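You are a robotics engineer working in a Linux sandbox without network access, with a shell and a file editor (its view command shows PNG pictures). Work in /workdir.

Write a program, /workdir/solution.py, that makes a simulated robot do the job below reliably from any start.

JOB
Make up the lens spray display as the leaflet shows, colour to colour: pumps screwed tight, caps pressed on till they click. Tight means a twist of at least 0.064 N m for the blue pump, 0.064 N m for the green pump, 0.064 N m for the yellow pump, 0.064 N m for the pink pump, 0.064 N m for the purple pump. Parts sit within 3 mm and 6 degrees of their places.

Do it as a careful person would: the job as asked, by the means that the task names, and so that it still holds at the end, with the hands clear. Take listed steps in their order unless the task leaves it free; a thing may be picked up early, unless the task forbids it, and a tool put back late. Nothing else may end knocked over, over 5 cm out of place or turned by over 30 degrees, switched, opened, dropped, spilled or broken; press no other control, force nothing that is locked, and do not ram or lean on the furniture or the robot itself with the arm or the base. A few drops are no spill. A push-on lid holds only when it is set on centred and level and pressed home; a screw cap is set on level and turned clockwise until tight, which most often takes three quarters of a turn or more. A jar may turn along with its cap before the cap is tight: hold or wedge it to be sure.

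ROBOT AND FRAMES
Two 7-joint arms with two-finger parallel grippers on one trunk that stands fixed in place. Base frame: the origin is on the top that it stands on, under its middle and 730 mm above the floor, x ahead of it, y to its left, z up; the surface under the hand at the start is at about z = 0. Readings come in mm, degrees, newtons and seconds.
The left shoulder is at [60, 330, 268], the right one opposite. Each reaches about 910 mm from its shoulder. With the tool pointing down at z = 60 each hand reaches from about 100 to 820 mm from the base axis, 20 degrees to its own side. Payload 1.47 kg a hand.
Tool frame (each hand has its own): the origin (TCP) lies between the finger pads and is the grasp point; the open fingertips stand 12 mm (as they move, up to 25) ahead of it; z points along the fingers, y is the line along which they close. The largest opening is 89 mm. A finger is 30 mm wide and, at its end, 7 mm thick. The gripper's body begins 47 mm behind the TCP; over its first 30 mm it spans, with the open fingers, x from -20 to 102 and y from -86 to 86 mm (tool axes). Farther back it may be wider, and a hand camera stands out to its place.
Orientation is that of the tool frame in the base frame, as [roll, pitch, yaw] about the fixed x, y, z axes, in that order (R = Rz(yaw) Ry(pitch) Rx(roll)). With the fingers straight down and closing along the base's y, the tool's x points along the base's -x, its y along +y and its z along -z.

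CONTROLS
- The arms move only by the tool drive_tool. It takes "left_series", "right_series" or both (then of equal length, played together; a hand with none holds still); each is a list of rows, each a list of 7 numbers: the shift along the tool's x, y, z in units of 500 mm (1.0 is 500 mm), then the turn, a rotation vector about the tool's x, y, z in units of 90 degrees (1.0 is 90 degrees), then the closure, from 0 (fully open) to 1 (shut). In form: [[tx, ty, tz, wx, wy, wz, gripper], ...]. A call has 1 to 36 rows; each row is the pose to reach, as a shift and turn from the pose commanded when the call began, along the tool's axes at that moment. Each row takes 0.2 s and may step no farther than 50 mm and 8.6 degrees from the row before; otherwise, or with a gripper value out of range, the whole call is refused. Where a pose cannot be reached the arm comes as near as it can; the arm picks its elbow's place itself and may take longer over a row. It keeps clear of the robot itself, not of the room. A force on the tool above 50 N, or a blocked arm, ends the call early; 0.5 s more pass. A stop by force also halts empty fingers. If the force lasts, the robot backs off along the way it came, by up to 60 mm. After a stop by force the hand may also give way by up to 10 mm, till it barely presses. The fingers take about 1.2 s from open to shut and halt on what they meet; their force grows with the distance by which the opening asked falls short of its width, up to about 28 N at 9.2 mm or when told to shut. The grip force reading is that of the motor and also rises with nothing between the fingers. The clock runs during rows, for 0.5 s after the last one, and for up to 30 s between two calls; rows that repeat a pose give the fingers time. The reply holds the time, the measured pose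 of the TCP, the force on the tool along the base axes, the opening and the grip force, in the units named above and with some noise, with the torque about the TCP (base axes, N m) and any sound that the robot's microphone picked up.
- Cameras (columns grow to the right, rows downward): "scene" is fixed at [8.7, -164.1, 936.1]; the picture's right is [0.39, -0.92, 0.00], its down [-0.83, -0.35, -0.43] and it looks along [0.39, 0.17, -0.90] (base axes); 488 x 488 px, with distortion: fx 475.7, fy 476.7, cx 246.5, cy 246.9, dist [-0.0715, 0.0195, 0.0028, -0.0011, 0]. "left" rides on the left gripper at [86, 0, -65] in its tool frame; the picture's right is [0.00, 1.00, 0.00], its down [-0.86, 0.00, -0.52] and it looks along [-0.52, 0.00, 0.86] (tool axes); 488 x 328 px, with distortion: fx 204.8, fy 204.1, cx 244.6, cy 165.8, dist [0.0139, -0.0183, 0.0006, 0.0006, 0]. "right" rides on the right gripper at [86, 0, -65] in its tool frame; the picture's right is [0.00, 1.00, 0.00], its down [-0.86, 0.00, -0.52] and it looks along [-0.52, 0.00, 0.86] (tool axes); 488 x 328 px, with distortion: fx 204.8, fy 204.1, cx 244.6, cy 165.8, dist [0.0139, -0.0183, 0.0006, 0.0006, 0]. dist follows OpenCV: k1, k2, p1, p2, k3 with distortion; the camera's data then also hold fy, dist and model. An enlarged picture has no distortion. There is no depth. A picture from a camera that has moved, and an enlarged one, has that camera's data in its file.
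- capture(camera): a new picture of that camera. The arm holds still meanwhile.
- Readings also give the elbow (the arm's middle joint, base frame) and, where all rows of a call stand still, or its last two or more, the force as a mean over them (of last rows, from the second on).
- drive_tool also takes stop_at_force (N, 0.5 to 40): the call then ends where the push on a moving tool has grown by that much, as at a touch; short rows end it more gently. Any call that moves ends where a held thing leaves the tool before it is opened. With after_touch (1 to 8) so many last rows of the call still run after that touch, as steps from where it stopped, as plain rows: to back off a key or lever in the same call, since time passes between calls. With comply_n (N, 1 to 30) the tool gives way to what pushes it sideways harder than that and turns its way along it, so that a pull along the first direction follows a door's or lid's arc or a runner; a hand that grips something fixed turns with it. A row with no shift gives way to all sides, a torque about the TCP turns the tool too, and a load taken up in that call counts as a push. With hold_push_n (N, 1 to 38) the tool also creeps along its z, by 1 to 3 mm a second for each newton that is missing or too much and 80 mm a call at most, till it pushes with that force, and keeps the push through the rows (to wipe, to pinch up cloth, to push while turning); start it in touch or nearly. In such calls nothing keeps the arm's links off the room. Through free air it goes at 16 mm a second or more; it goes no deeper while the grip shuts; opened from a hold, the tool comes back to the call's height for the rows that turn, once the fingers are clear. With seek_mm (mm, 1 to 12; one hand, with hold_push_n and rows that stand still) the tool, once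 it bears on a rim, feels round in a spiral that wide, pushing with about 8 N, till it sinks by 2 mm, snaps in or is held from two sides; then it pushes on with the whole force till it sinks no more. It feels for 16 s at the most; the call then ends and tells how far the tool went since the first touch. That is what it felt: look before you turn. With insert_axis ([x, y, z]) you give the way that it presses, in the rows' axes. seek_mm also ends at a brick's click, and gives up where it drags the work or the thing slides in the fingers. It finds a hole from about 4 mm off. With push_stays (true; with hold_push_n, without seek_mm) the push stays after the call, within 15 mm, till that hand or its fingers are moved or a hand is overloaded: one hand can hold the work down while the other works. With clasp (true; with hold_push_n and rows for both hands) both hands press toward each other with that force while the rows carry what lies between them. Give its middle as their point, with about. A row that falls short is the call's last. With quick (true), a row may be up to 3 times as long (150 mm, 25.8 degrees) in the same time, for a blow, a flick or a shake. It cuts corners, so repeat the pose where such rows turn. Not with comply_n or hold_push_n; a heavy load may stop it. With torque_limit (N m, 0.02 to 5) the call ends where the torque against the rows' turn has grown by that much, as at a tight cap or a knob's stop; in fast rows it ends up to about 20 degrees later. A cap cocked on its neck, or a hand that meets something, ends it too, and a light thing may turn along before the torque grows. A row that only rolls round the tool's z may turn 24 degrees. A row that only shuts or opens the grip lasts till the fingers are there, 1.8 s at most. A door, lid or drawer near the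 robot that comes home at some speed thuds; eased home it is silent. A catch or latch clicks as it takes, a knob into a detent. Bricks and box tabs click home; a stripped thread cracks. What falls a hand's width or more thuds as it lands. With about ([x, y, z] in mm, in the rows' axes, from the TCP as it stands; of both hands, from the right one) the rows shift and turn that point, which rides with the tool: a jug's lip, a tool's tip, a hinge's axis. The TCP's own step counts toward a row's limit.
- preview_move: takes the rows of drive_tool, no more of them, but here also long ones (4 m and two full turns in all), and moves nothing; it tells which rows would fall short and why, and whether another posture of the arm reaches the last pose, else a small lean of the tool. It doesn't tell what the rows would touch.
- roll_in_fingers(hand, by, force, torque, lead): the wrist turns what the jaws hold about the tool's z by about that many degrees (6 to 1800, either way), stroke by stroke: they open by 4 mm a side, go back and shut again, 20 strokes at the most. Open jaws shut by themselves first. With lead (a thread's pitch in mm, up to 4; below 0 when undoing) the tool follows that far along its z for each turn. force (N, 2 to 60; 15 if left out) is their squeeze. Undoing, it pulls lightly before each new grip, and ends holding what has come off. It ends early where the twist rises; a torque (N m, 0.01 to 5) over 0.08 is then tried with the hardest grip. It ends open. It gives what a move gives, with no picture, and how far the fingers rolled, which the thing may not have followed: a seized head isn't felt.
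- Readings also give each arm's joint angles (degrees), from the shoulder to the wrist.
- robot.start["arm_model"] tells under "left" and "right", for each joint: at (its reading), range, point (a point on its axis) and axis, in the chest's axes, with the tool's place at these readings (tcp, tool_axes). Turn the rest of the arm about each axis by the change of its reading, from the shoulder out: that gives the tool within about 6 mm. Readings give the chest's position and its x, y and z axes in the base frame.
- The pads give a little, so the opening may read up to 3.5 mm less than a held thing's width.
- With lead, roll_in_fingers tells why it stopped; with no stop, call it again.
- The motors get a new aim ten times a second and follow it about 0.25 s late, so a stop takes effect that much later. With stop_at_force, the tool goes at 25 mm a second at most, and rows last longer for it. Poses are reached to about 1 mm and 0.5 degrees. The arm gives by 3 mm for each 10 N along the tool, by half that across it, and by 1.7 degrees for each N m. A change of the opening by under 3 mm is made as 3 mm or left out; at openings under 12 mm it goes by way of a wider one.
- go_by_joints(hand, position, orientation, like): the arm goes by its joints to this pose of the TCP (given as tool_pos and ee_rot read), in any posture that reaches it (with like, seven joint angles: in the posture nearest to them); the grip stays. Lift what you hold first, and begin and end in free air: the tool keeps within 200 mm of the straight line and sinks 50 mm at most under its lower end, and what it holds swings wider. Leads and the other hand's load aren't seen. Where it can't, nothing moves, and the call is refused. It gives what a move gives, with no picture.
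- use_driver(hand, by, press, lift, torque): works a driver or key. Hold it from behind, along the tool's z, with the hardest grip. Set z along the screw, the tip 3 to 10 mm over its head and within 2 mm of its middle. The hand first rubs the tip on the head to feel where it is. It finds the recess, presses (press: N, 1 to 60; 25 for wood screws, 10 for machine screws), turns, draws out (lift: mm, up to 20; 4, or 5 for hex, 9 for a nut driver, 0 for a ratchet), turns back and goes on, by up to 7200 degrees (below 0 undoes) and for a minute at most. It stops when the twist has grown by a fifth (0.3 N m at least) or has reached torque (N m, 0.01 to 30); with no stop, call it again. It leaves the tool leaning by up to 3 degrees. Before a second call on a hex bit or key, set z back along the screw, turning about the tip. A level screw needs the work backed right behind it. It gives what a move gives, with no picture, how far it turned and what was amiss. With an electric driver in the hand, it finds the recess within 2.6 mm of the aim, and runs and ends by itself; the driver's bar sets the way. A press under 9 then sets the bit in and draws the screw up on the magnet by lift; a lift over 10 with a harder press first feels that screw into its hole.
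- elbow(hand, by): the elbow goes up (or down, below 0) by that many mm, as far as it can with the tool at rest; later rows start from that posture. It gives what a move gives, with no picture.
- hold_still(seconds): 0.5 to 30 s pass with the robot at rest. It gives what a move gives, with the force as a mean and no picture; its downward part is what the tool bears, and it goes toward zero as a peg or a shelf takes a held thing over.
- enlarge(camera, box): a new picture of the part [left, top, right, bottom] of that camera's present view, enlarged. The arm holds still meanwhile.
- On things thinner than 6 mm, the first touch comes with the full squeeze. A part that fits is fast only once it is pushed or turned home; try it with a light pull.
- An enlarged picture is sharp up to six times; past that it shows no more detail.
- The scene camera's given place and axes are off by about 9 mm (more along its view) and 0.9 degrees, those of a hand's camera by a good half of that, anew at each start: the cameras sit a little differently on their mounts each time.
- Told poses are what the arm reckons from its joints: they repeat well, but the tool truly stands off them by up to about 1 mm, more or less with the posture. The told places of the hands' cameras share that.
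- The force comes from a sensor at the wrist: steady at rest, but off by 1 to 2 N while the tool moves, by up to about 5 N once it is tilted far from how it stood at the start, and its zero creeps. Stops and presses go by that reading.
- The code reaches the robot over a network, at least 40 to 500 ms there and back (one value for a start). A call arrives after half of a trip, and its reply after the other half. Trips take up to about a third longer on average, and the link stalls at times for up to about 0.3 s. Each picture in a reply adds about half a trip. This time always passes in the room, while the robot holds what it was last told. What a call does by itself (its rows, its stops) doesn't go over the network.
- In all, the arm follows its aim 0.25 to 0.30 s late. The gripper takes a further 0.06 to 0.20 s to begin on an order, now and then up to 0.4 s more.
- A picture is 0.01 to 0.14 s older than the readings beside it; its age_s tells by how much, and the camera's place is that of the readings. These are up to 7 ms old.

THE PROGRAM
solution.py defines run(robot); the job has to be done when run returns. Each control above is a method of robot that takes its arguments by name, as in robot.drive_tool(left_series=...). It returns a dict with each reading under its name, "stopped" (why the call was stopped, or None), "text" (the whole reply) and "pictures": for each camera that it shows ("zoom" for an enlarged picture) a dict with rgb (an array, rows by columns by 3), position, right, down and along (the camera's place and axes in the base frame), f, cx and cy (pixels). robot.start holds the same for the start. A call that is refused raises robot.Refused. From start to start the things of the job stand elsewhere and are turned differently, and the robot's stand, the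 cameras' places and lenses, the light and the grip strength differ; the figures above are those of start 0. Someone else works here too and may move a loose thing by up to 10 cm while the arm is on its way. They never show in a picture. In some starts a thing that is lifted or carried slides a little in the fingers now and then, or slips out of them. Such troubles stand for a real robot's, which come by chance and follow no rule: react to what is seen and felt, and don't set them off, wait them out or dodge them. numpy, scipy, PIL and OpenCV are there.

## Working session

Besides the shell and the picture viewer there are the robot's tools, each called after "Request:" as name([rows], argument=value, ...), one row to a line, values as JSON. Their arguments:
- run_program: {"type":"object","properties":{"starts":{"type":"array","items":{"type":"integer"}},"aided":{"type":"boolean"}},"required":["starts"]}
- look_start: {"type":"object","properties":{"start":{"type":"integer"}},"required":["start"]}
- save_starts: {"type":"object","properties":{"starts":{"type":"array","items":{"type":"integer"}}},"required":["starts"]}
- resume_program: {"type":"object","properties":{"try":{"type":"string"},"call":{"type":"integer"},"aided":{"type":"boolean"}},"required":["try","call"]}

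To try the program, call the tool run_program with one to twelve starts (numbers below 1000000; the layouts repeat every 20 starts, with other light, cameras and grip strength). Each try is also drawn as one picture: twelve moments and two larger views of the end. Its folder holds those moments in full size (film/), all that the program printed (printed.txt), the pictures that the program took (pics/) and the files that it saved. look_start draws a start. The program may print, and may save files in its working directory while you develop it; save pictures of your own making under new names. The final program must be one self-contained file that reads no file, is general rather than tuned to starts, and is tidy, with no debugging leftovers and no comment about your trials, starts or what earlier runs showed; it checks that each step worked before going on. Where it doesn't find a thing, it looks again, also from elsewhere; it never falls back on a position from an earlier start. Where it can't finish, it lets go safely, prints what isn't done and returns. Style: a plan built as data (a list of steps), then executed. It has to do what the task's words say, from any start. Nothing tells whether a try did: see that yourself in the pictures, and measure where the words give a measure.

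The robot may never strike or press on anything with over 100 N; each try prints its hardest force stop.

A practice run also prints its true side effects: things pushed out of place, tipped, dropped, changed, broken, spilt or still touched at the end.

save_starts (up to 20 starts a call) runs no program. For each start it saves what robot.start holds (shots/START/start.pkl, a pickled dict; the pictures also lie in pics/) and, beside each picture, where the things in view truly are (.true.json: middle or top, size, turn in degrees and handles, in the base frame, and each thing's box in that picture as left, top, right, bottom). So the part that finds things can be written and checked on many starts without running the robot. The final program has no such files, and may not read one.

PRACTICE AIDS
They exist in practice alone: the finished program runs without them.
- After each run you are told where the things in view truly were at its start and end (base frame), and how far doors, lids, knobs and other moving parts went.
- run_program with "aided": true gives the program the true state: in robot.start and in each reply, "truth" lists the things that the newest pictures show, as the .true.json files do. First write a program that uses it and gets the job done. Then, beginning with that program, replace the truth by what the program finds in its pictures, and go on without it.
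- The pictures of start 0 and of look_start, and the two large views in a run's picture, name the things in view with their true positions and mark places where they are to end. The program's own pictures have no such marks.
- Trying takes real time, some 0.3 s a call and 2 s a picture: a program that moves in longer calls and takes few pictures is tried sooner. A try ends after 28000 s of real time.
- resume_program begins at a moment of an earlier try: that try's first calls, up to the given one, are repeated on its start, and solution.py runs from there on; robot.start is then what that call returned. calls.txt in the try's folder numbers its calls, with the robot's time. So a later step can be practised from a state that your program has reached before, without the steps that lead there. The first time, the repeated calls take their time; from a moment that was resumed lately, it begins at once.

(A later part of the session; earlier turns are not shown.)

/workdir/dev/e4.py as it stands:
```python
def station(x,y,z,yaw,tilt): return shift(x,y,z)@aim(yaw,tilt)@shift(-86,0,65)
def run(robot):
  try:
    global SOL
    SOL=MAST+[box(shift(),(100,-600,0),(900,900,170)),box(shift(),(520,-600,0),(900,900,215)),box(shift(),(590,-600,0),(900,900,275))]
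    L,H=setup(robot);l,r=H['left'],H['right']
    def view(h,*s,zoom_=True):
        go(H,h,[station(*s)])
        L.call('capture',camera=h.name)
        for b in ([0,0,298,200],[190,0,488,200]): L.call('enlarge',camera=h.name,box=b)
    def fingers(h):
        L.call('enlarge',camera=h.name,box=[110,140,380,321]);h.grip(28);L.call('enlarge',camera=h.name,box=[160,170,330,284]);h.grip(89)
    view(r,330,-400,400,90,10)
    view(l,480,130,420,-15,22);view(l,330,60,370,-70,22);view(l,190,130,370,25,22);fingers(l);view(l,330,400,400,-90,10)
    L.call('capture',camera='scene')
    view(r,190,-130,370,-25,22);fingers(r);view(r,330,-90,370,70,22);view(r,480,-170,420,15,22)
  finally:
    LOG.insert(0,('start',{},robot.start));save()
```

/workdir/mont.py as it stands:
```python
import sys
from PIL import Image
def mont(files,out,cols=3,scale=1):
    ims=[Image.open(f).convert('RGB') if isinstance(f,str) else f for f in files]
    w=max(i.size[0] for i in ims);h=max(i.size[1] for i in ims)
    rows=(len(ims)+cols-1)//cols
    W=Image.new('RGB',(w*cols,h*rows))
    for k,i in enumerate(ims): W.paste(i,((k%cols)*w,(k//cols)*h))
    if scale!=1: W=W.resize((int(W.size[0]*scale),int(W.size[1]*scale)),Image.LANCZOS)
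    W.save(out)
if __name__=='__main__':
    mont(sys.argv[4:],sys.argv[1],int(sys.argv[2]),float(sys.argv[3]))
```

Request:
run_program(starts=[20,21,23,28], aided=true)

```text
start 20: the program ran to its end; ended at 66 s after 41 calls; force stops 0; side effects: none; picture: runs/022_start20/film.png
truly, at the start (base frame, mm): counter block middle [361.0, -54.0, 14.0], turned -88.0 degrees; blue bottle middle [372.0, 178.0, 39.0], turned -83.0 degrees; green bottle middle [171.0, 120.0, 39.0], turned 62.0 degrees; yellow bottle middle [462.0, 232.0, 39.0], turned -27.0 degrees; pink bottle middle [229.0, 27.0, 39.0], turned -25.0 degrees; purple bottle middle [105.0, 187.0, 39.0], turned -146.0 degrees; header card middle [407.0, -317.0, 83.0], turned -1.0 degrees; blue pump middle [481.0, 130.0, 12.0], turned -123.0 degrees; blue cap middle [254.0, -48.0, 12.0], turned 97.0 degrees; green pump middle [547.0, -130.0, 49.0], turned 108.0 degrees; green cap middle [578.0, 180.0, 12.0], turned 113.0 degrees; yellow pump middle [213.0, -240.0, 12.0], turned -111.0 degrees; yellow cap middle [285.0, 40.0, 12.0], turned -141.0 degrees; pink pump middle [434.0, -121.0, 12.0], turned 89.0 degrees; pink cap middle [379.0, -224.0, 12.0], turned 127.0 degrees; purple pump middle [273.0, -226.0, 12.0], turned -86.0 degrees
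truly, at the end (base frame, mm): counter block middle [361.0, -54.0, 14.0], turned -88.0 degrees; blue bottle middle [372.0, 178.0, 39.0], turned -83.0 degrees; green bottle middle [171.0, 120.0, 39.0], turned 62.0 degrees; yellow bottle middle [462.0, 232.0, 39.0], turned -27.0 degrees; pink bottle middle [229.0, 27.0, 39.0], turned -25.0 degrees; purple bottle middle [105.0, 187.0, 39.0], turned -146.0 degrees; header card middle [407.0, -317.0, 83.0], turned -1.0 degrees; blue pump middle [481.0, 130.0, 12.0], turned -123.0 degrees; blue cap middle [254.0, -48.0, 12.0], turned 97.0 degrees; green pump middle [547.0, -130.0, 49.0], turned 108.0 degrees; green cap middle [578.0, 180.0, 12.0], turned 113.0 degrees; yellow pump middle [213.0, -240.0, 12.0], turned -111.0 degrees; yellow cap middle [285.0, 40.0, 12.0], turned -141.0 degrees; pink pump middle [434.0, -121.0, 12.0], turned 89.0 degrees; pink cap middle [379.0, -224.0, 12.0], turned 127.0 degrees; purple pump middle [273.0, -226.0, 12.0], turned -86.0 degrees
plan 21 2 0.038008928298950195 0.050457000732421875
   like [ 38.31 -43.64 -19.02 135.48 -22.08  90.9  115.29] got [-4.61  1.14  2.82  0.02  1.98 -1.   -2.69]
swing 6.1 [ 330.  -327.   320.9] err [-0.   -0.41 -0.15] [-0.3  0.  -0. ] w 88.8 0.1 F [ 0.  -0.2 -0.1] M [0.03 0.   0.  ] j7 112.6 []
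plan 10 2 0.01082301139831543 0.004925251007080078
   like [   7.3    35.38   28.7    53.    -10.05  116.07 -163.4 ] got [-0.3   0.02  0.5   0.1  -0.15 -0.07  0.4 ]
swing 10.0 [533.7 115.7 327.6] err [0.2  0.04 0.08] [ 0.01 -0.1  -0.28] w 88.8 0.1 F [-0.7  1.2  1. ] M [-0.18 -0.16  0.05] j7 -163.0 []
plan 16 2 0.01231241226196289 0.02735114097595215
   like [ 68.63   9.44 -18.25  96.35  -4.43  95.41 160.43] got [-6.53 -0.04  7.05 -0.45 -0.67  0.49  0.67]
swing 19.1 [349.    7.7 277.9] err [ 0.06 -0.25  0.38] [0.26 0.1  0.09] w 88.8 0.1 F [-0.5 -0.2  0.3] M [ 0.01 -0.08 -0.04] j7 161.1 []
plan 21 2 0.011571168899536133 0.020325660705566406
   like [  50.51  -37.72  -17.68  140.84    8.68   86.06 -119.08] got [-0.01  0.22  0.08 -0.24  0.02  0.24  0.08]
swing 27.1 [240.2 153.4 277.3] err [ 0.   -0.01 -0.22] [-0.3 -0.  -0. ] w 88.8 0.0 F [-0.3  0.4  0.9] M [-0.03 -0.09  0.03] j7 -119.0 []
plan 21 2 0.012793779373168945 0.016294479370117188
   like [ 38.32 -43.6  -19.06 135.45 -22.1   90.88 115.22] got [-4.42  0.7   2.66  0.35  1.9  -1.18 -2.52]
swing 39.7 [330.  326.9 320.5] err [ 0.    0.31 -0.55] [-0.02 -0.2   0.1 ] w 88.3 0.1 F [-0.5 -0.1  0. ] M [ 0.02 -0.08 -0.02] j7 112.7 []
plan 21 2 0.013707876205444336 0.015337705612182617
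   like [  53.79  -38.42  -20.12  140.92    7.33   85.74 -117.31] got [-0.19  0.12  0.02 -0.12  0.17  0.16 -0.39]
swing 47.5 [ 240.2 -153.5  277.6] err [ 0.   -0.09  0.08] [ 0.08  0.1  -0.19] w 88.8 0.1 F [ 0.2 -0.3  0.3] M [ 0.02  0.03 -0.05] j7 -117.7 []
plan 21 2 0.013254642486572266 0.030321598052978516
   like [ 63.9    4.56 -14.65 102.12  -6.55  94.1  159.82] got [-6.6  -0.26  6.85  0.08 -0.55 -0.1   0.58]
swing 60.8 [349.2 -38.  277.8] err [ 0.26 -0.05  0.28] [ 0.13 -0.1   0.19] w 88.8 0.1 F [ 0.  -0.3  0.2] M [ 0.08  0.   -0.01] j7 160.4 []
plan 10 2 0.011776924133300781 0.005769491195678711
   like [ 54.4   43.38 -68.66  58.39  34.33 120.92 163.67] got [-0.8  -1.08  2.26  0.01 -1.33 -0.52  0.63]
swing 64.5 [ 533.8 -155.6  328.2] err [0.3  0.06 0.68] [-0.13 -0.1  -0.19] w 88.8 0.0 F [ 0.2 -0.1  0.4] M [ 0.02  0.03 -0.03] j7 164.3 []

start 21: the program ran to its end; ended at 59 s after 41 calls; force stops 0; side effects: none; picture: runs/022_start21/film.png
truly, at the start (base frame, mm): counter block middle [380.0, 20.0, 14.0], turned -90.0 degrees; blue bottle middle [191.0, 122.0, 39.0], turned -5.0 degrees; green bottle middle [530.0, 355.0, 39.0], turned -2.0 degrees; yellow bottle middle [462.0, 190.0, 39.0], turned 77.0 degrees; pink bottle middle [304.0, 272.0, 39.0], turned -84.0 degrees; purple bottle middle [129.0, 251.0, 39.0], turned 7.0 degrees; header card middle [363.0, -199.0, 83.0], turned -1.0 degrees; blue pump middle [421.0, 277.0, 12.0], turned -13.0 degrees; blue cap middle [189.0, 42.0, 12.0], turned -174.0 degrees; green pump middle [474.0, -274.0, 12.0], turned 160.0 degrees; green cap middle [458.0, -37.0, 12.0], turned 167.0 degrees; yellow pump middle [457.0, -93.0, 12.0], turned 63.0 degrees; yellow cap middle [379.0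, -136.0, 12.0], turned -88.0 degrees; pink pump middle [283.0, -49.0, 12.0], turned -96.0 degrees; pink cap middle [306.0, 111.0, 12.0], turned -148.0 degrees; purple pump middle [252.0, -131.0, 12.0], turned 161.0 degrees
truly, at the end (base frame, mm): counter block middle [380.0, 20.0, 14.0], turned -90.0 degrees; blue bottle middle [191.0, 122.0, 39.0], turned -5.0 degrees; green bottle middle [530.0, 355.0, 39.0], turned -2.0 degrees; yellow bottle middle [462.0, 190.0, 39.0], turned 77.0 degrees; pink bottle middle [304.0, 272.0, 39.0], turned -84.0 degrees; purple bottle middle [129.0, 251.0, 39.0], turned 7.0 degrees; header card middle [363.0, -199.0, 83.0], turned -1.0 degrees; blue pump middle [421.0, 277.0, 12.0], turned -13.0 degrees; blue cap middle [189.0, 42.0, 12.0], turned -174.0 degrees; green pump middle [474.0, -274.0, 12.0], turned 160.0 degrees; green cap middle [458.0, -37.0, 12.0], turned 167.0 degrees; yellow pump middle [457.0, -93.0, 12.0], turned 63.0 degrees; yellow cap middle [379.0, -136.0, 12.0], turned -88.0 degrees; pink pump middle [283.0, -49.0, 12.0], turned -96.0 degrees; pink cap middle [306.0, 111.0, 12.0], turned -148.0 degrees; purple pump middle [252.0, -131.0, 12.0], turned 161.0 degrees
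plan 21 2 0.03733968734741211 0.04163694381713867
   like [ 38.28 -43.69 -19.04 135.5  -22.1   90.93 115.26] got [-4.58  1.09  2.74  0.1   2.   -1.23 -2.56]
swing 6.2 [ 330.6 -327.   320.8] err [ 0.6  -0.41 -0.25] [-0.1 -0.1 -0. ] w 88.8 0.0 F [-0.2 -0.1  0.2] M [ 0.01 -0.02  0.  ] j7 112.7 []
plan 9 2 0.012721538543701172 0.006406068801879883
   like [   7.33   35.35   28.71   53.05  -10.02  116.05 -163.36] got [ 0.07 -0.15 -0.21  0.15  0.02 -0.15 -0.04]
swing 9.4 [533.5 115.6 327.3] err [-0.   -0.06 -0.22] [-0.1 -0.1 -0. ] w 88.8 0.0 F [-0.2  0.1 -0.2] M [-0.03 -0.01 -0.03] j7 -163.4 []
plan 16 2 0.012998342514038086 0.025516986846923828
   like [ 68.63   9.45 -18.21  96.34  -4.41  95.42 160.48] got [-5.13 -0.35  5.51  0.16 -0.59 -0.02  0.62]
swing 17.7 [348.5   8.4 277.6] err [-0.44  0.45  0.08] [ 0.1 -0.1  0. ] w 88.8 0.1 F [-0.3  0.2 -0.1] M [-0.04 -0.06 -0.04] j7 161.1 []
plan 21 2 0.024298667907714844 0.026305437088012695
   like [  50.53  -37.7   -17.64  140.84    8.73   86.04 -119.04] got [-0.33  0.1   0.24 -0.14  0.07  0.06 -0.16]
swing 25.1 [240.5 153.5 277.9] err [0.3  0.09 0.38] [-0.1 -0.1 -0. ] w 88.8 0.1 F [ 0.  -0.2  0.1] M [ 0.02  0.02 -0.03] j7 -119.2 []
plan 21 2 0.014585733413696289 0.01613330841064453
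   like [ 38.32 -43.64 -19.02 135.47 -22.07  90.91 115.25] got [-5.32  1.14  3.32  0.23  2.27 -1.21 -2.85]
swing 36.1 [329.6 326.6 320.7] err [-0.4   0.01 -0.35] [0.08 0.   0.1 ] w 88.8 0.0 F [-0.3 -0.1  0.1] M [ 0.02 -0.04 -0.01] j7 112.4 []
plan 21 2 0.020682334899902344 0.022097110748291016
   like [  53.87  -38.52  -20.21  140.96    7.25   85.77 -117.26] got [ 0.03  0.12  0.11 -0.06 -0.05  0.03  0.26]
swing 42.9 [ 240.2 -153.6  276.9] err [ 0.   -0.19 -0.62] [ 0.23 -0.1   0.19] w 88.8 0.1 F [-0.2 -0.2  0.1] M [ 0.04 -0.01 -0.02] j7 -117.0 []
plan 21 2 0.018657684326171875 0.02376532554626465
   like [ 63.81   4.49 -14.57 102.19  -6.57  94.09 159.83] got [-8.21  0.21  8.67 -0.29 -0.63  0.31  0.67]
swing 54.6 [348.7 -37.3 277.2] err [-0.24  0.65 -0.32] [0.06 0.2  0.09] w 88.8 0.1 F [ 0.  -0.7 -0.1] M [ 0.09  0.03 -0.03] j7 160.5 []
plan 10 2 0.011075735092163086 0.005125284194946289
   like [ 54.44  43.33 -68.69  58.48  34.27 120.89 163.63] got [-0.54 -1.33  2.49  0.32 -1.67 -0.89  1.07]
swing 57.6 [ 533.5 -155.3  328. ] err [-0.    0.36  0.48] [-0.  -0.2  0. ] w 88.8 0.1 F [-0.3  0.   0.1] M [ 0.02 -0.02  0.  ] j7 164.7 []

start 23: the program ran to its end; ended at 76 s after 41 calls; force stops 0; side effects: none; picture: runs/022_start23/film.png
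truly, at the start (base frame, mm): counter block middle [330.0, 20.0, 14.0], turned -90.0 degrees; blue bottle middle [387.0, 279.0, 39.0], turned 5.0 degrees; green bottle middle [115.0, 129.0, 39.0], turned 51.0 degrees; yellow bottle middle [364.0, 226.0, 39.0], turned -116.0 degrees; pink bottle middle [147.0, 270.0, 39.0], turned 3.0 degrees; purple bottle middle [218.0, 225.0, 39.0], turned -178.0 degrees; header card middle [336.0, -229.0, 83.0], turned 5.0 degrees; blue pump middle [135.0, 1.0, 12.0], turned 93.0 degrees; blue cap middle [397.0, 86.0, 12.0], turned 85.0 degrees; green pump middle [191.0, -3.0, 12.0], turned 120.0 degrees; green cap middle [190.0, 69.0, 12.0], turned -118.0 degrees; yellow pump middle [468.0, 229.0, 12.0], turned -86.0 degrees; yellow cap middle [259.0, -25.0, 12.0], turned -135.0 degrees; pink pump middle [213.0, 132.0, 12.0], turned -26.0 degrees; pink cap middle [80.0, -135.0, 12.0], turned 27.0 degrees; purple pump middle [411.0, -128.0, 12.0], turned -84.0 degrees
truly, at the end (base frame, mm): counter block middle [330.0, 20.0, 14.0], turned -90.0 degrees; blue bottle middle [387.0, 279.0, 39.0], turned 5.0 degrees; green bottle middle [115.0, 129.0, 39.0], turned 51.0 degrees; yellow bottle middle [364.0, 226.0, 39.0], turned -116.0 degrees; pink bottle middle [147.0, 270.0, 39.0], turned 3.0 degrees; purple bottle middle [218.0, 225.0, 39.0], turned -178.0 degrees; header card middle [336.0, -229.0, 83.0], turned 5.0 degrees; blue pump middle [135.0, 1.0, 12.0], turned 93.0 degrees; blue cap middle [397.0, 86.0, 12.0], turned 85.0 degrees; green pump middle [191.0, -3.0, 12.0], turned 120.0 degrees; green cap middle [190.0, 69.0, 12.0], turned -118.0 degrees; yellow pump middle [468.0, 229.0, 12.0], turned -86.0 degrees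; yellow cap middle [259.0, -25.0, 12.0], turned -135.0 degrees; pink pump middle [213.0, 132.0, 12.0], turned -26.0 degrees; pink cap middle [80.0, -135.0, 12.0], turned 27.0 degrees; purple pump middle [411.0, -128.0, 12.0], turned -84.0 degrees
plan 21 2 0.03372693061828613 0.046477556228637695
   like [ 38.3  -43.65 -19.04 135.46 -22.08  90.94 115.26] got [-4.5   1.05  2.74  0.14  1.88 -1.04 -2.56]
swing 6.0 [ 330.  -326.7  321. ] err [ 0.   -0.11 -0.05] [-0.18  0.1  -0.1 ] w 88.8 0.1 F [0.2 0.2 0.1] M [-0.03  0.03 -0.01] j7 112.7 []
plan 10 2 0.011352777481079102 0.005769968032836914
   like [   7.36   35.46   28.71   52.83  -10.08  116.16 -163.38] got [-0.06 -0.06  0.09  0.07 -0.12 -0.06  0.28]
swing 11.1 [533.5 115.5 327.9] err [-0.   -0.16  0.38] [-0.09 -0.1  -0.28] w 88.8 0.0 F [-0.2 -0.3  0. ] M [ 0.04 -0.04 -0.02] j7 -163.1 []
plan 16 2 0.024799108505249023 0.051641225814819336
   like [ 68.66   9.47 -18.28  96.29  -4.41  95.45 160.43] got [-5.36 -0.47  5.88  0.31 -0.79 -0.25  0.77]
swing 21.1 [348.7   8.2 277.4] err [-0.24  0.25 -0.12] [ 0.  -0.2  0. ] w 88.8 0.1 F [ 0.4  0.2 -0.2] M [-0.02  0.07  0.03] j7 161.2 []
plan 21 2 0.011603116989135742 0.02160477638244629
   like [  50.51  -37.7   -17.67  140.8     8.7    86.08 -119.08] got [-0.01  0.2  -0.03 -0.1   0.1   0.12 -0.32]
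swing 30.4 [240.2 153.4 277.4] err [ 0.   -0.01 -0.12] [-0.08  0.2   0.19] w 88.8 0.0 F [ 0.5  0.2 -0.1] M [-0.03  0.07  0.  ] j7 -119.4 []
plan 21 2 0.017530441284179688 0.01887345314025879
   like [ 38.33 -43.58 -19.05 135.41 -22.08  90.9  115.23] got [-4.33  0.78  2.75  0.29  1.68 -1.   -2.43]
swing 44.6 [329.8 326.9 321.2] err [-0.2   0.31  0.15] [-0.03  0.1   0.2 ] w 88.8 0.2 F [ 0.   0.  -0.3] M [0.01 0.01 0.  ] j7 112.8 []
plan 21 2 0.011021614074707031 0.011788368225097656
   like [  53.9   -38.47  -20.23  140.9     7.27   85.78 -117.25] got [-0.2   0.17  0.23  0.    0.13  0.12 -0.05]
swing 53.5 [ 239.9 -153.4  277.1] err [-0.3   0.01 -0.42] [0.16 0.1  0.09] w 88.8 0.0 F [-1.1 -1.  -0.8] M [ 0.15 -0.12 -0.07] j7 -117.3 []
plan 21 2 0.010910749435424805 0.0192415714263916
   like [ 63.86   4.53 -14.63 102.11  -6.56  94.13 159.81] got [-6.56 -0.03  7.03 -0.11 -0.54  0.17  0.29]
swing 68.5 [348.6 -37.9 277.7] err [-0.34  0.05  0.18] [ 0.08  0.2  -0.19] w 88.8 0.0 F [ 0.  -0.3  0.8] M [ 0.09 -0.01 -0.02] j7 160.1 []
plan 10 2 0.01273798942565918 0.007277011871337891
   like [ 54.36  43.38 -68.65  58.34  34.33 120.96 163.67] got [-0.46 -1.18  2.35  0.26 -1.63 -0.86  1.03]
swing 73.2 [ 533.9 -155.5  327.8] err [0.4  0.16 0.28] [ 0.13 -0.2   0.19] w 88.8 0.0 F [-0.5 -0.4 -0.1] M [ 0.06 -0.06 -0.03] j7 164.7 []

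start 28: the program ran to its end; ended at 49 s after 41 calls; force stops 0; side effects: none; picture: runs/022_start28/film.png
truly, at the start (base frame, mm): counter block middle [336.0, -18.0, 14.0], turned 80.0 degrees; blue bottle middle [277.0, 159.0, 39.0], turned -56.0 degrees; green bottle middle [216.0, 45.0, 39.0], turned -68.0 degrees; yellow bottle middle [425.0, 292.0, 39.0], turned 169.0 degrees; pink bottle middle [179.0, 168.0, 39.0], turned 11.0 degrees; purple bottle middle [395.0, 192.0, 39.0], turned 155.0 degrees; header card middle [345.0, -217.0, 83.0], turned -2.0 degrees; blue pump middle [479.0, 26.0, 49.0], turned -74.0 degrees; blue cap middle [442.0, 74.0, 12.0], turned -125.0 degrees; green pump middle [222.0, -33.0, 12.0], turned -58.0 degrees; green cap middle [91.0, 186.0, 12.0], turned -6.0 degrees; yellow pump middle [441.0, -82.0, 12.0], turned -34.0 degrees; yellow cap middle [479.0, -161.0, 12.0], turned -22.0 degrees; pink pump middle [325.0, 276.0, 12.0], turned 155.0 degrees; pink cap middle [111.0, 27.0, 12.0], turned -170.0 degrees; purple pump middle [496.0, 232.0, 12.0], turned 136.0 degrees
truly, at the end (base frame, mm): counter block middle [336.0, -18.0, 14.0], turned 80.0 degrees; blue bottle middle [277.0, 159.0, 39.0], turned -56.0 degrees; green bottle middle [216.0, 45.0, 39.0], turned -68.0 degrees; yellow bottle middle [425.0, 292.0, 39.0], turned 169.0 degrees; pink bottle middle [179.0, 168.0, 39.0], turned 11.0 degrees; purple bottle middle [395.0, 192.0, 39.0], turned 155.0 degrees; header card middle [345.0, -217.0, 83.0], turned -2.0 degrees; blue pump middle [479.0, 26.0, 49.0], turned -74.0 degrees; blue cap middle [442.0, 74.0, 12.0], turned -125.0 degrees; green pump middle [222.0, -33.0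, 12.0], turned -58.0 degrees; green cap middle [91.0, 186.0, 12.0], turned -6.0 degrees; yellow pump middle [441.0, -82.0, 12.0], turned -34.0 degrees; yellow cap middle [479.0, -161.0, 12.0], turned -22.0 degrees; pink pump middle [325.0, 276.0, 12.0], turned 155.0 degrees; pink cap middle [111.0, 27.0, 12.0], turned -170.0 degrees; purple pump middle [496.0, 232.0, 12.0], turned 136.0 degrees
plan 21 2 0.03246307373046875 0.04633378982543945
   like [ 38.31 -43.62 -19.03 135.47 -22.08  90.91 115.28] got [-4.51  1.02  2.73  0.13  1.98 -1.11 -2.48]
swing 5.7 [ 330.3 -326.6  320.6] err [ 0.3  -0.01 -0.45] [-0.08  0.   -0.1 ] w 88.8 0.0 F [ 0.3 -0.3  0.2] M [ 0.05  0.04 -0.01] j7 112.8 []
plan 9 2 0.010915517807006836 0.004973649978637695
   like [   7.28   35.36   28.73   53.03  -10.04  116.07 -163.39] got [-0.28  0.44  0.67 -0.43 -0.36  0.33  0.29]
swing 8.2 [533.9 116.2 327.4] err [ 0.4   0.54 -0.12] [ 0.14  0.2  -0.09] w 88.8 0.0 F [-0.3  0.   0. ] M [-0.01 -0.04  0.01] j7 -163.1 []
plan 16 2 0.013831853866577148 0.028606653213500977
   like [ 68.62   9.43 -18.25  96.37  -4.42  95.4  160.44] got [-6.62 -0.33  7.35  0.03 -0.98  0.1   0.66]
swing 15.6 [349.    7.9 277.7] err [ 0.06 -0.05  0.18] [-0.07 -0.    0.19] w 88.8 0.1 F [-0.2  0.   0.1] M [-0.01 -0.01  0.  ] j7 161.1 []
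plan 21 2 0.012444734573364258 0.02530694007873535
   like [  50.5   -37.7   -17.68  140.84    8.69   86.05 -119.08] got [ 0.5  -0.3  -0.42  0.16 -0.19 -0.05  0.28]
swing 22.1 [240.  153.7 277.6] err [-0.2   0.29  0.08] [ 0.2  0.1 -0. ] w 88.8 0.0 F [ 0.1  0.  -0.1] M [-0.01  0.02 -0.01] j7 -118.8 []
plan 21 2 0.013121843338012695 0.01668715476989746
   like [ 38.31 -43.61 -19.08 135.45 -22.11  90.88 115.21] got [-4.51  1.01  2.88  0.25  1.91 -1.08 -2.41]
swing 31.2 [330.2 326.5 320.8] err [ 0.2  -0.09 -0.25] [-0.02  0.1   0.1 ] w 88.4 0.1 F [-0.2 -0.4  0.1] M [ 0.06 -0.02 -0.01] j7 112.8 []
plan 21 2 0.021052837371826172 0.013404369354248047
   like [  53.92  -38.46  -20.22  140.92    7.27   85.74 -117.24] got [-0.12  0.16 -0.08 -0.12  0.13  0.16 -0.06]
swing 36.8 [ 240.2 -153.8  277.5] err [ 0.   -0.39 -0.02] [0.16 0.2  0.09] w 88.8 0.1 F [0.1 0.1 0.2] M [-0.03  0.01  0.  ] j7 -117.3 []
plan 21 2 0.014755964279174805 0.026740550994873047
   like [ 63.9    4.55 -14.66 102.12  -6.55  94.11 159.81] got [-5.9  -0.25  6.16  0.08 -0.55 -0.11  0.29]
swing 46.8 [349.5 -38.2 277.7] err [ 0.56 -0.25  0.18] [ 0.14 -0.1  -0.09] w 88.8 0.0 F [ 0.2 -0.2  0.4] M [ 0.06  0.04 -0.01] j7 160.1 []
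plan 10 2 0.011154651641845703 0.005118846893310547
   like [ 54.41  43.37 -68.66  58.41  34.33 120.92 163.66] got [-0.21 -1.27  2.06  0.59 -1.53 -1.02  0.94]
swing 48.9 [ 533.4 -155.2  328. ] err [-0.1   0.46  0.48] [-0.04 -0.3   0.09] w 88.8 0.1 F [-0.1 -0.1  0. ] M [ 0.02  0.   -0.02] j7 164.6 []
```

```bash
cd /workdir; ls -d runs/* | tail -4; d=$(ls -d runs/*start20); python3 mont.py pics/a.png 3 1 $(ls $d/pics/*.png | grep -v /000_ | grep -v 'zoom')
```

```text
runs/022_start20
runs/022_start21
runs/022_start23
runs/022_start28
```

View /workdir/pics/a.png

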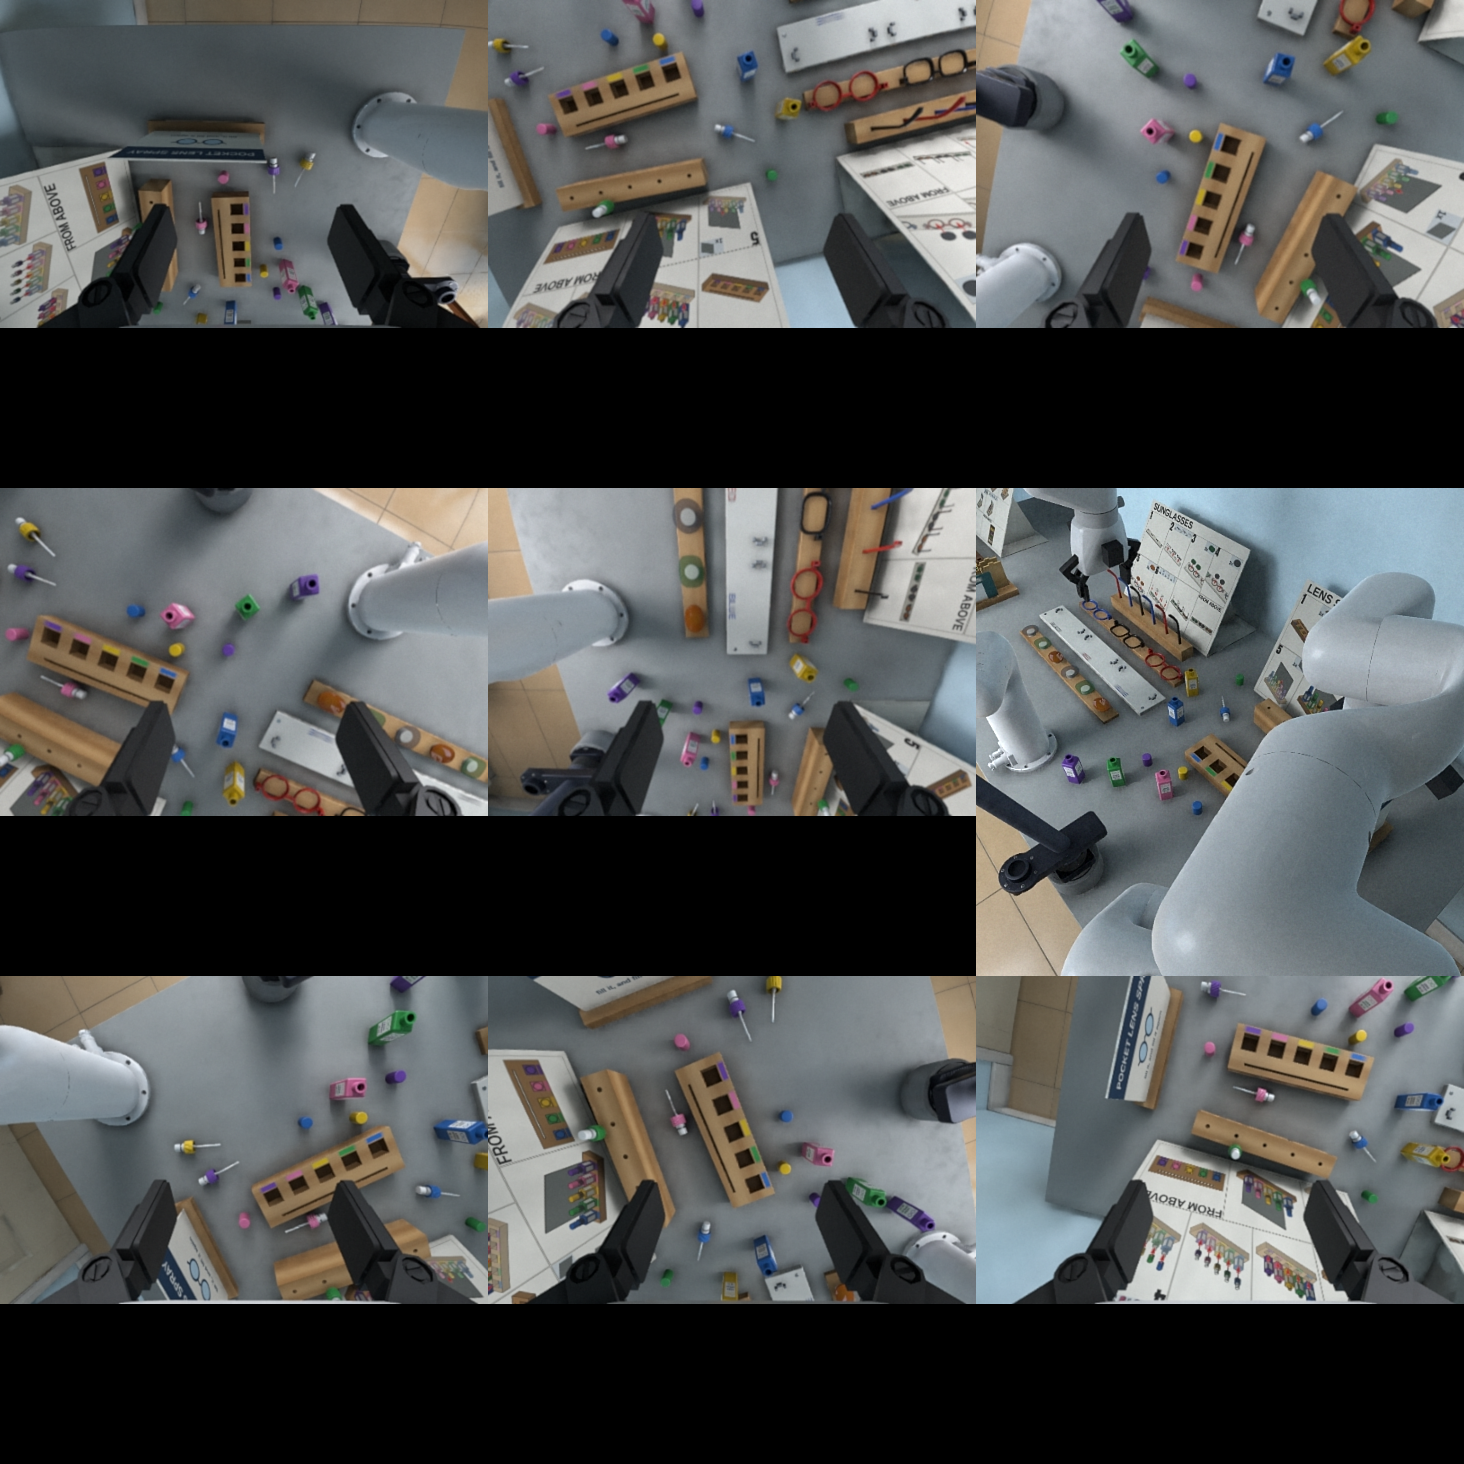

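```bash
cd /workdir && (echo 'print=lambda *a,**k:None'; cat dev/e4.py) > /tmp/e4.py && cat src/a_geometry.py src/b_motion.py dev/t.py /tmp/e4.py > solution.py
```

```text
(no output)
```

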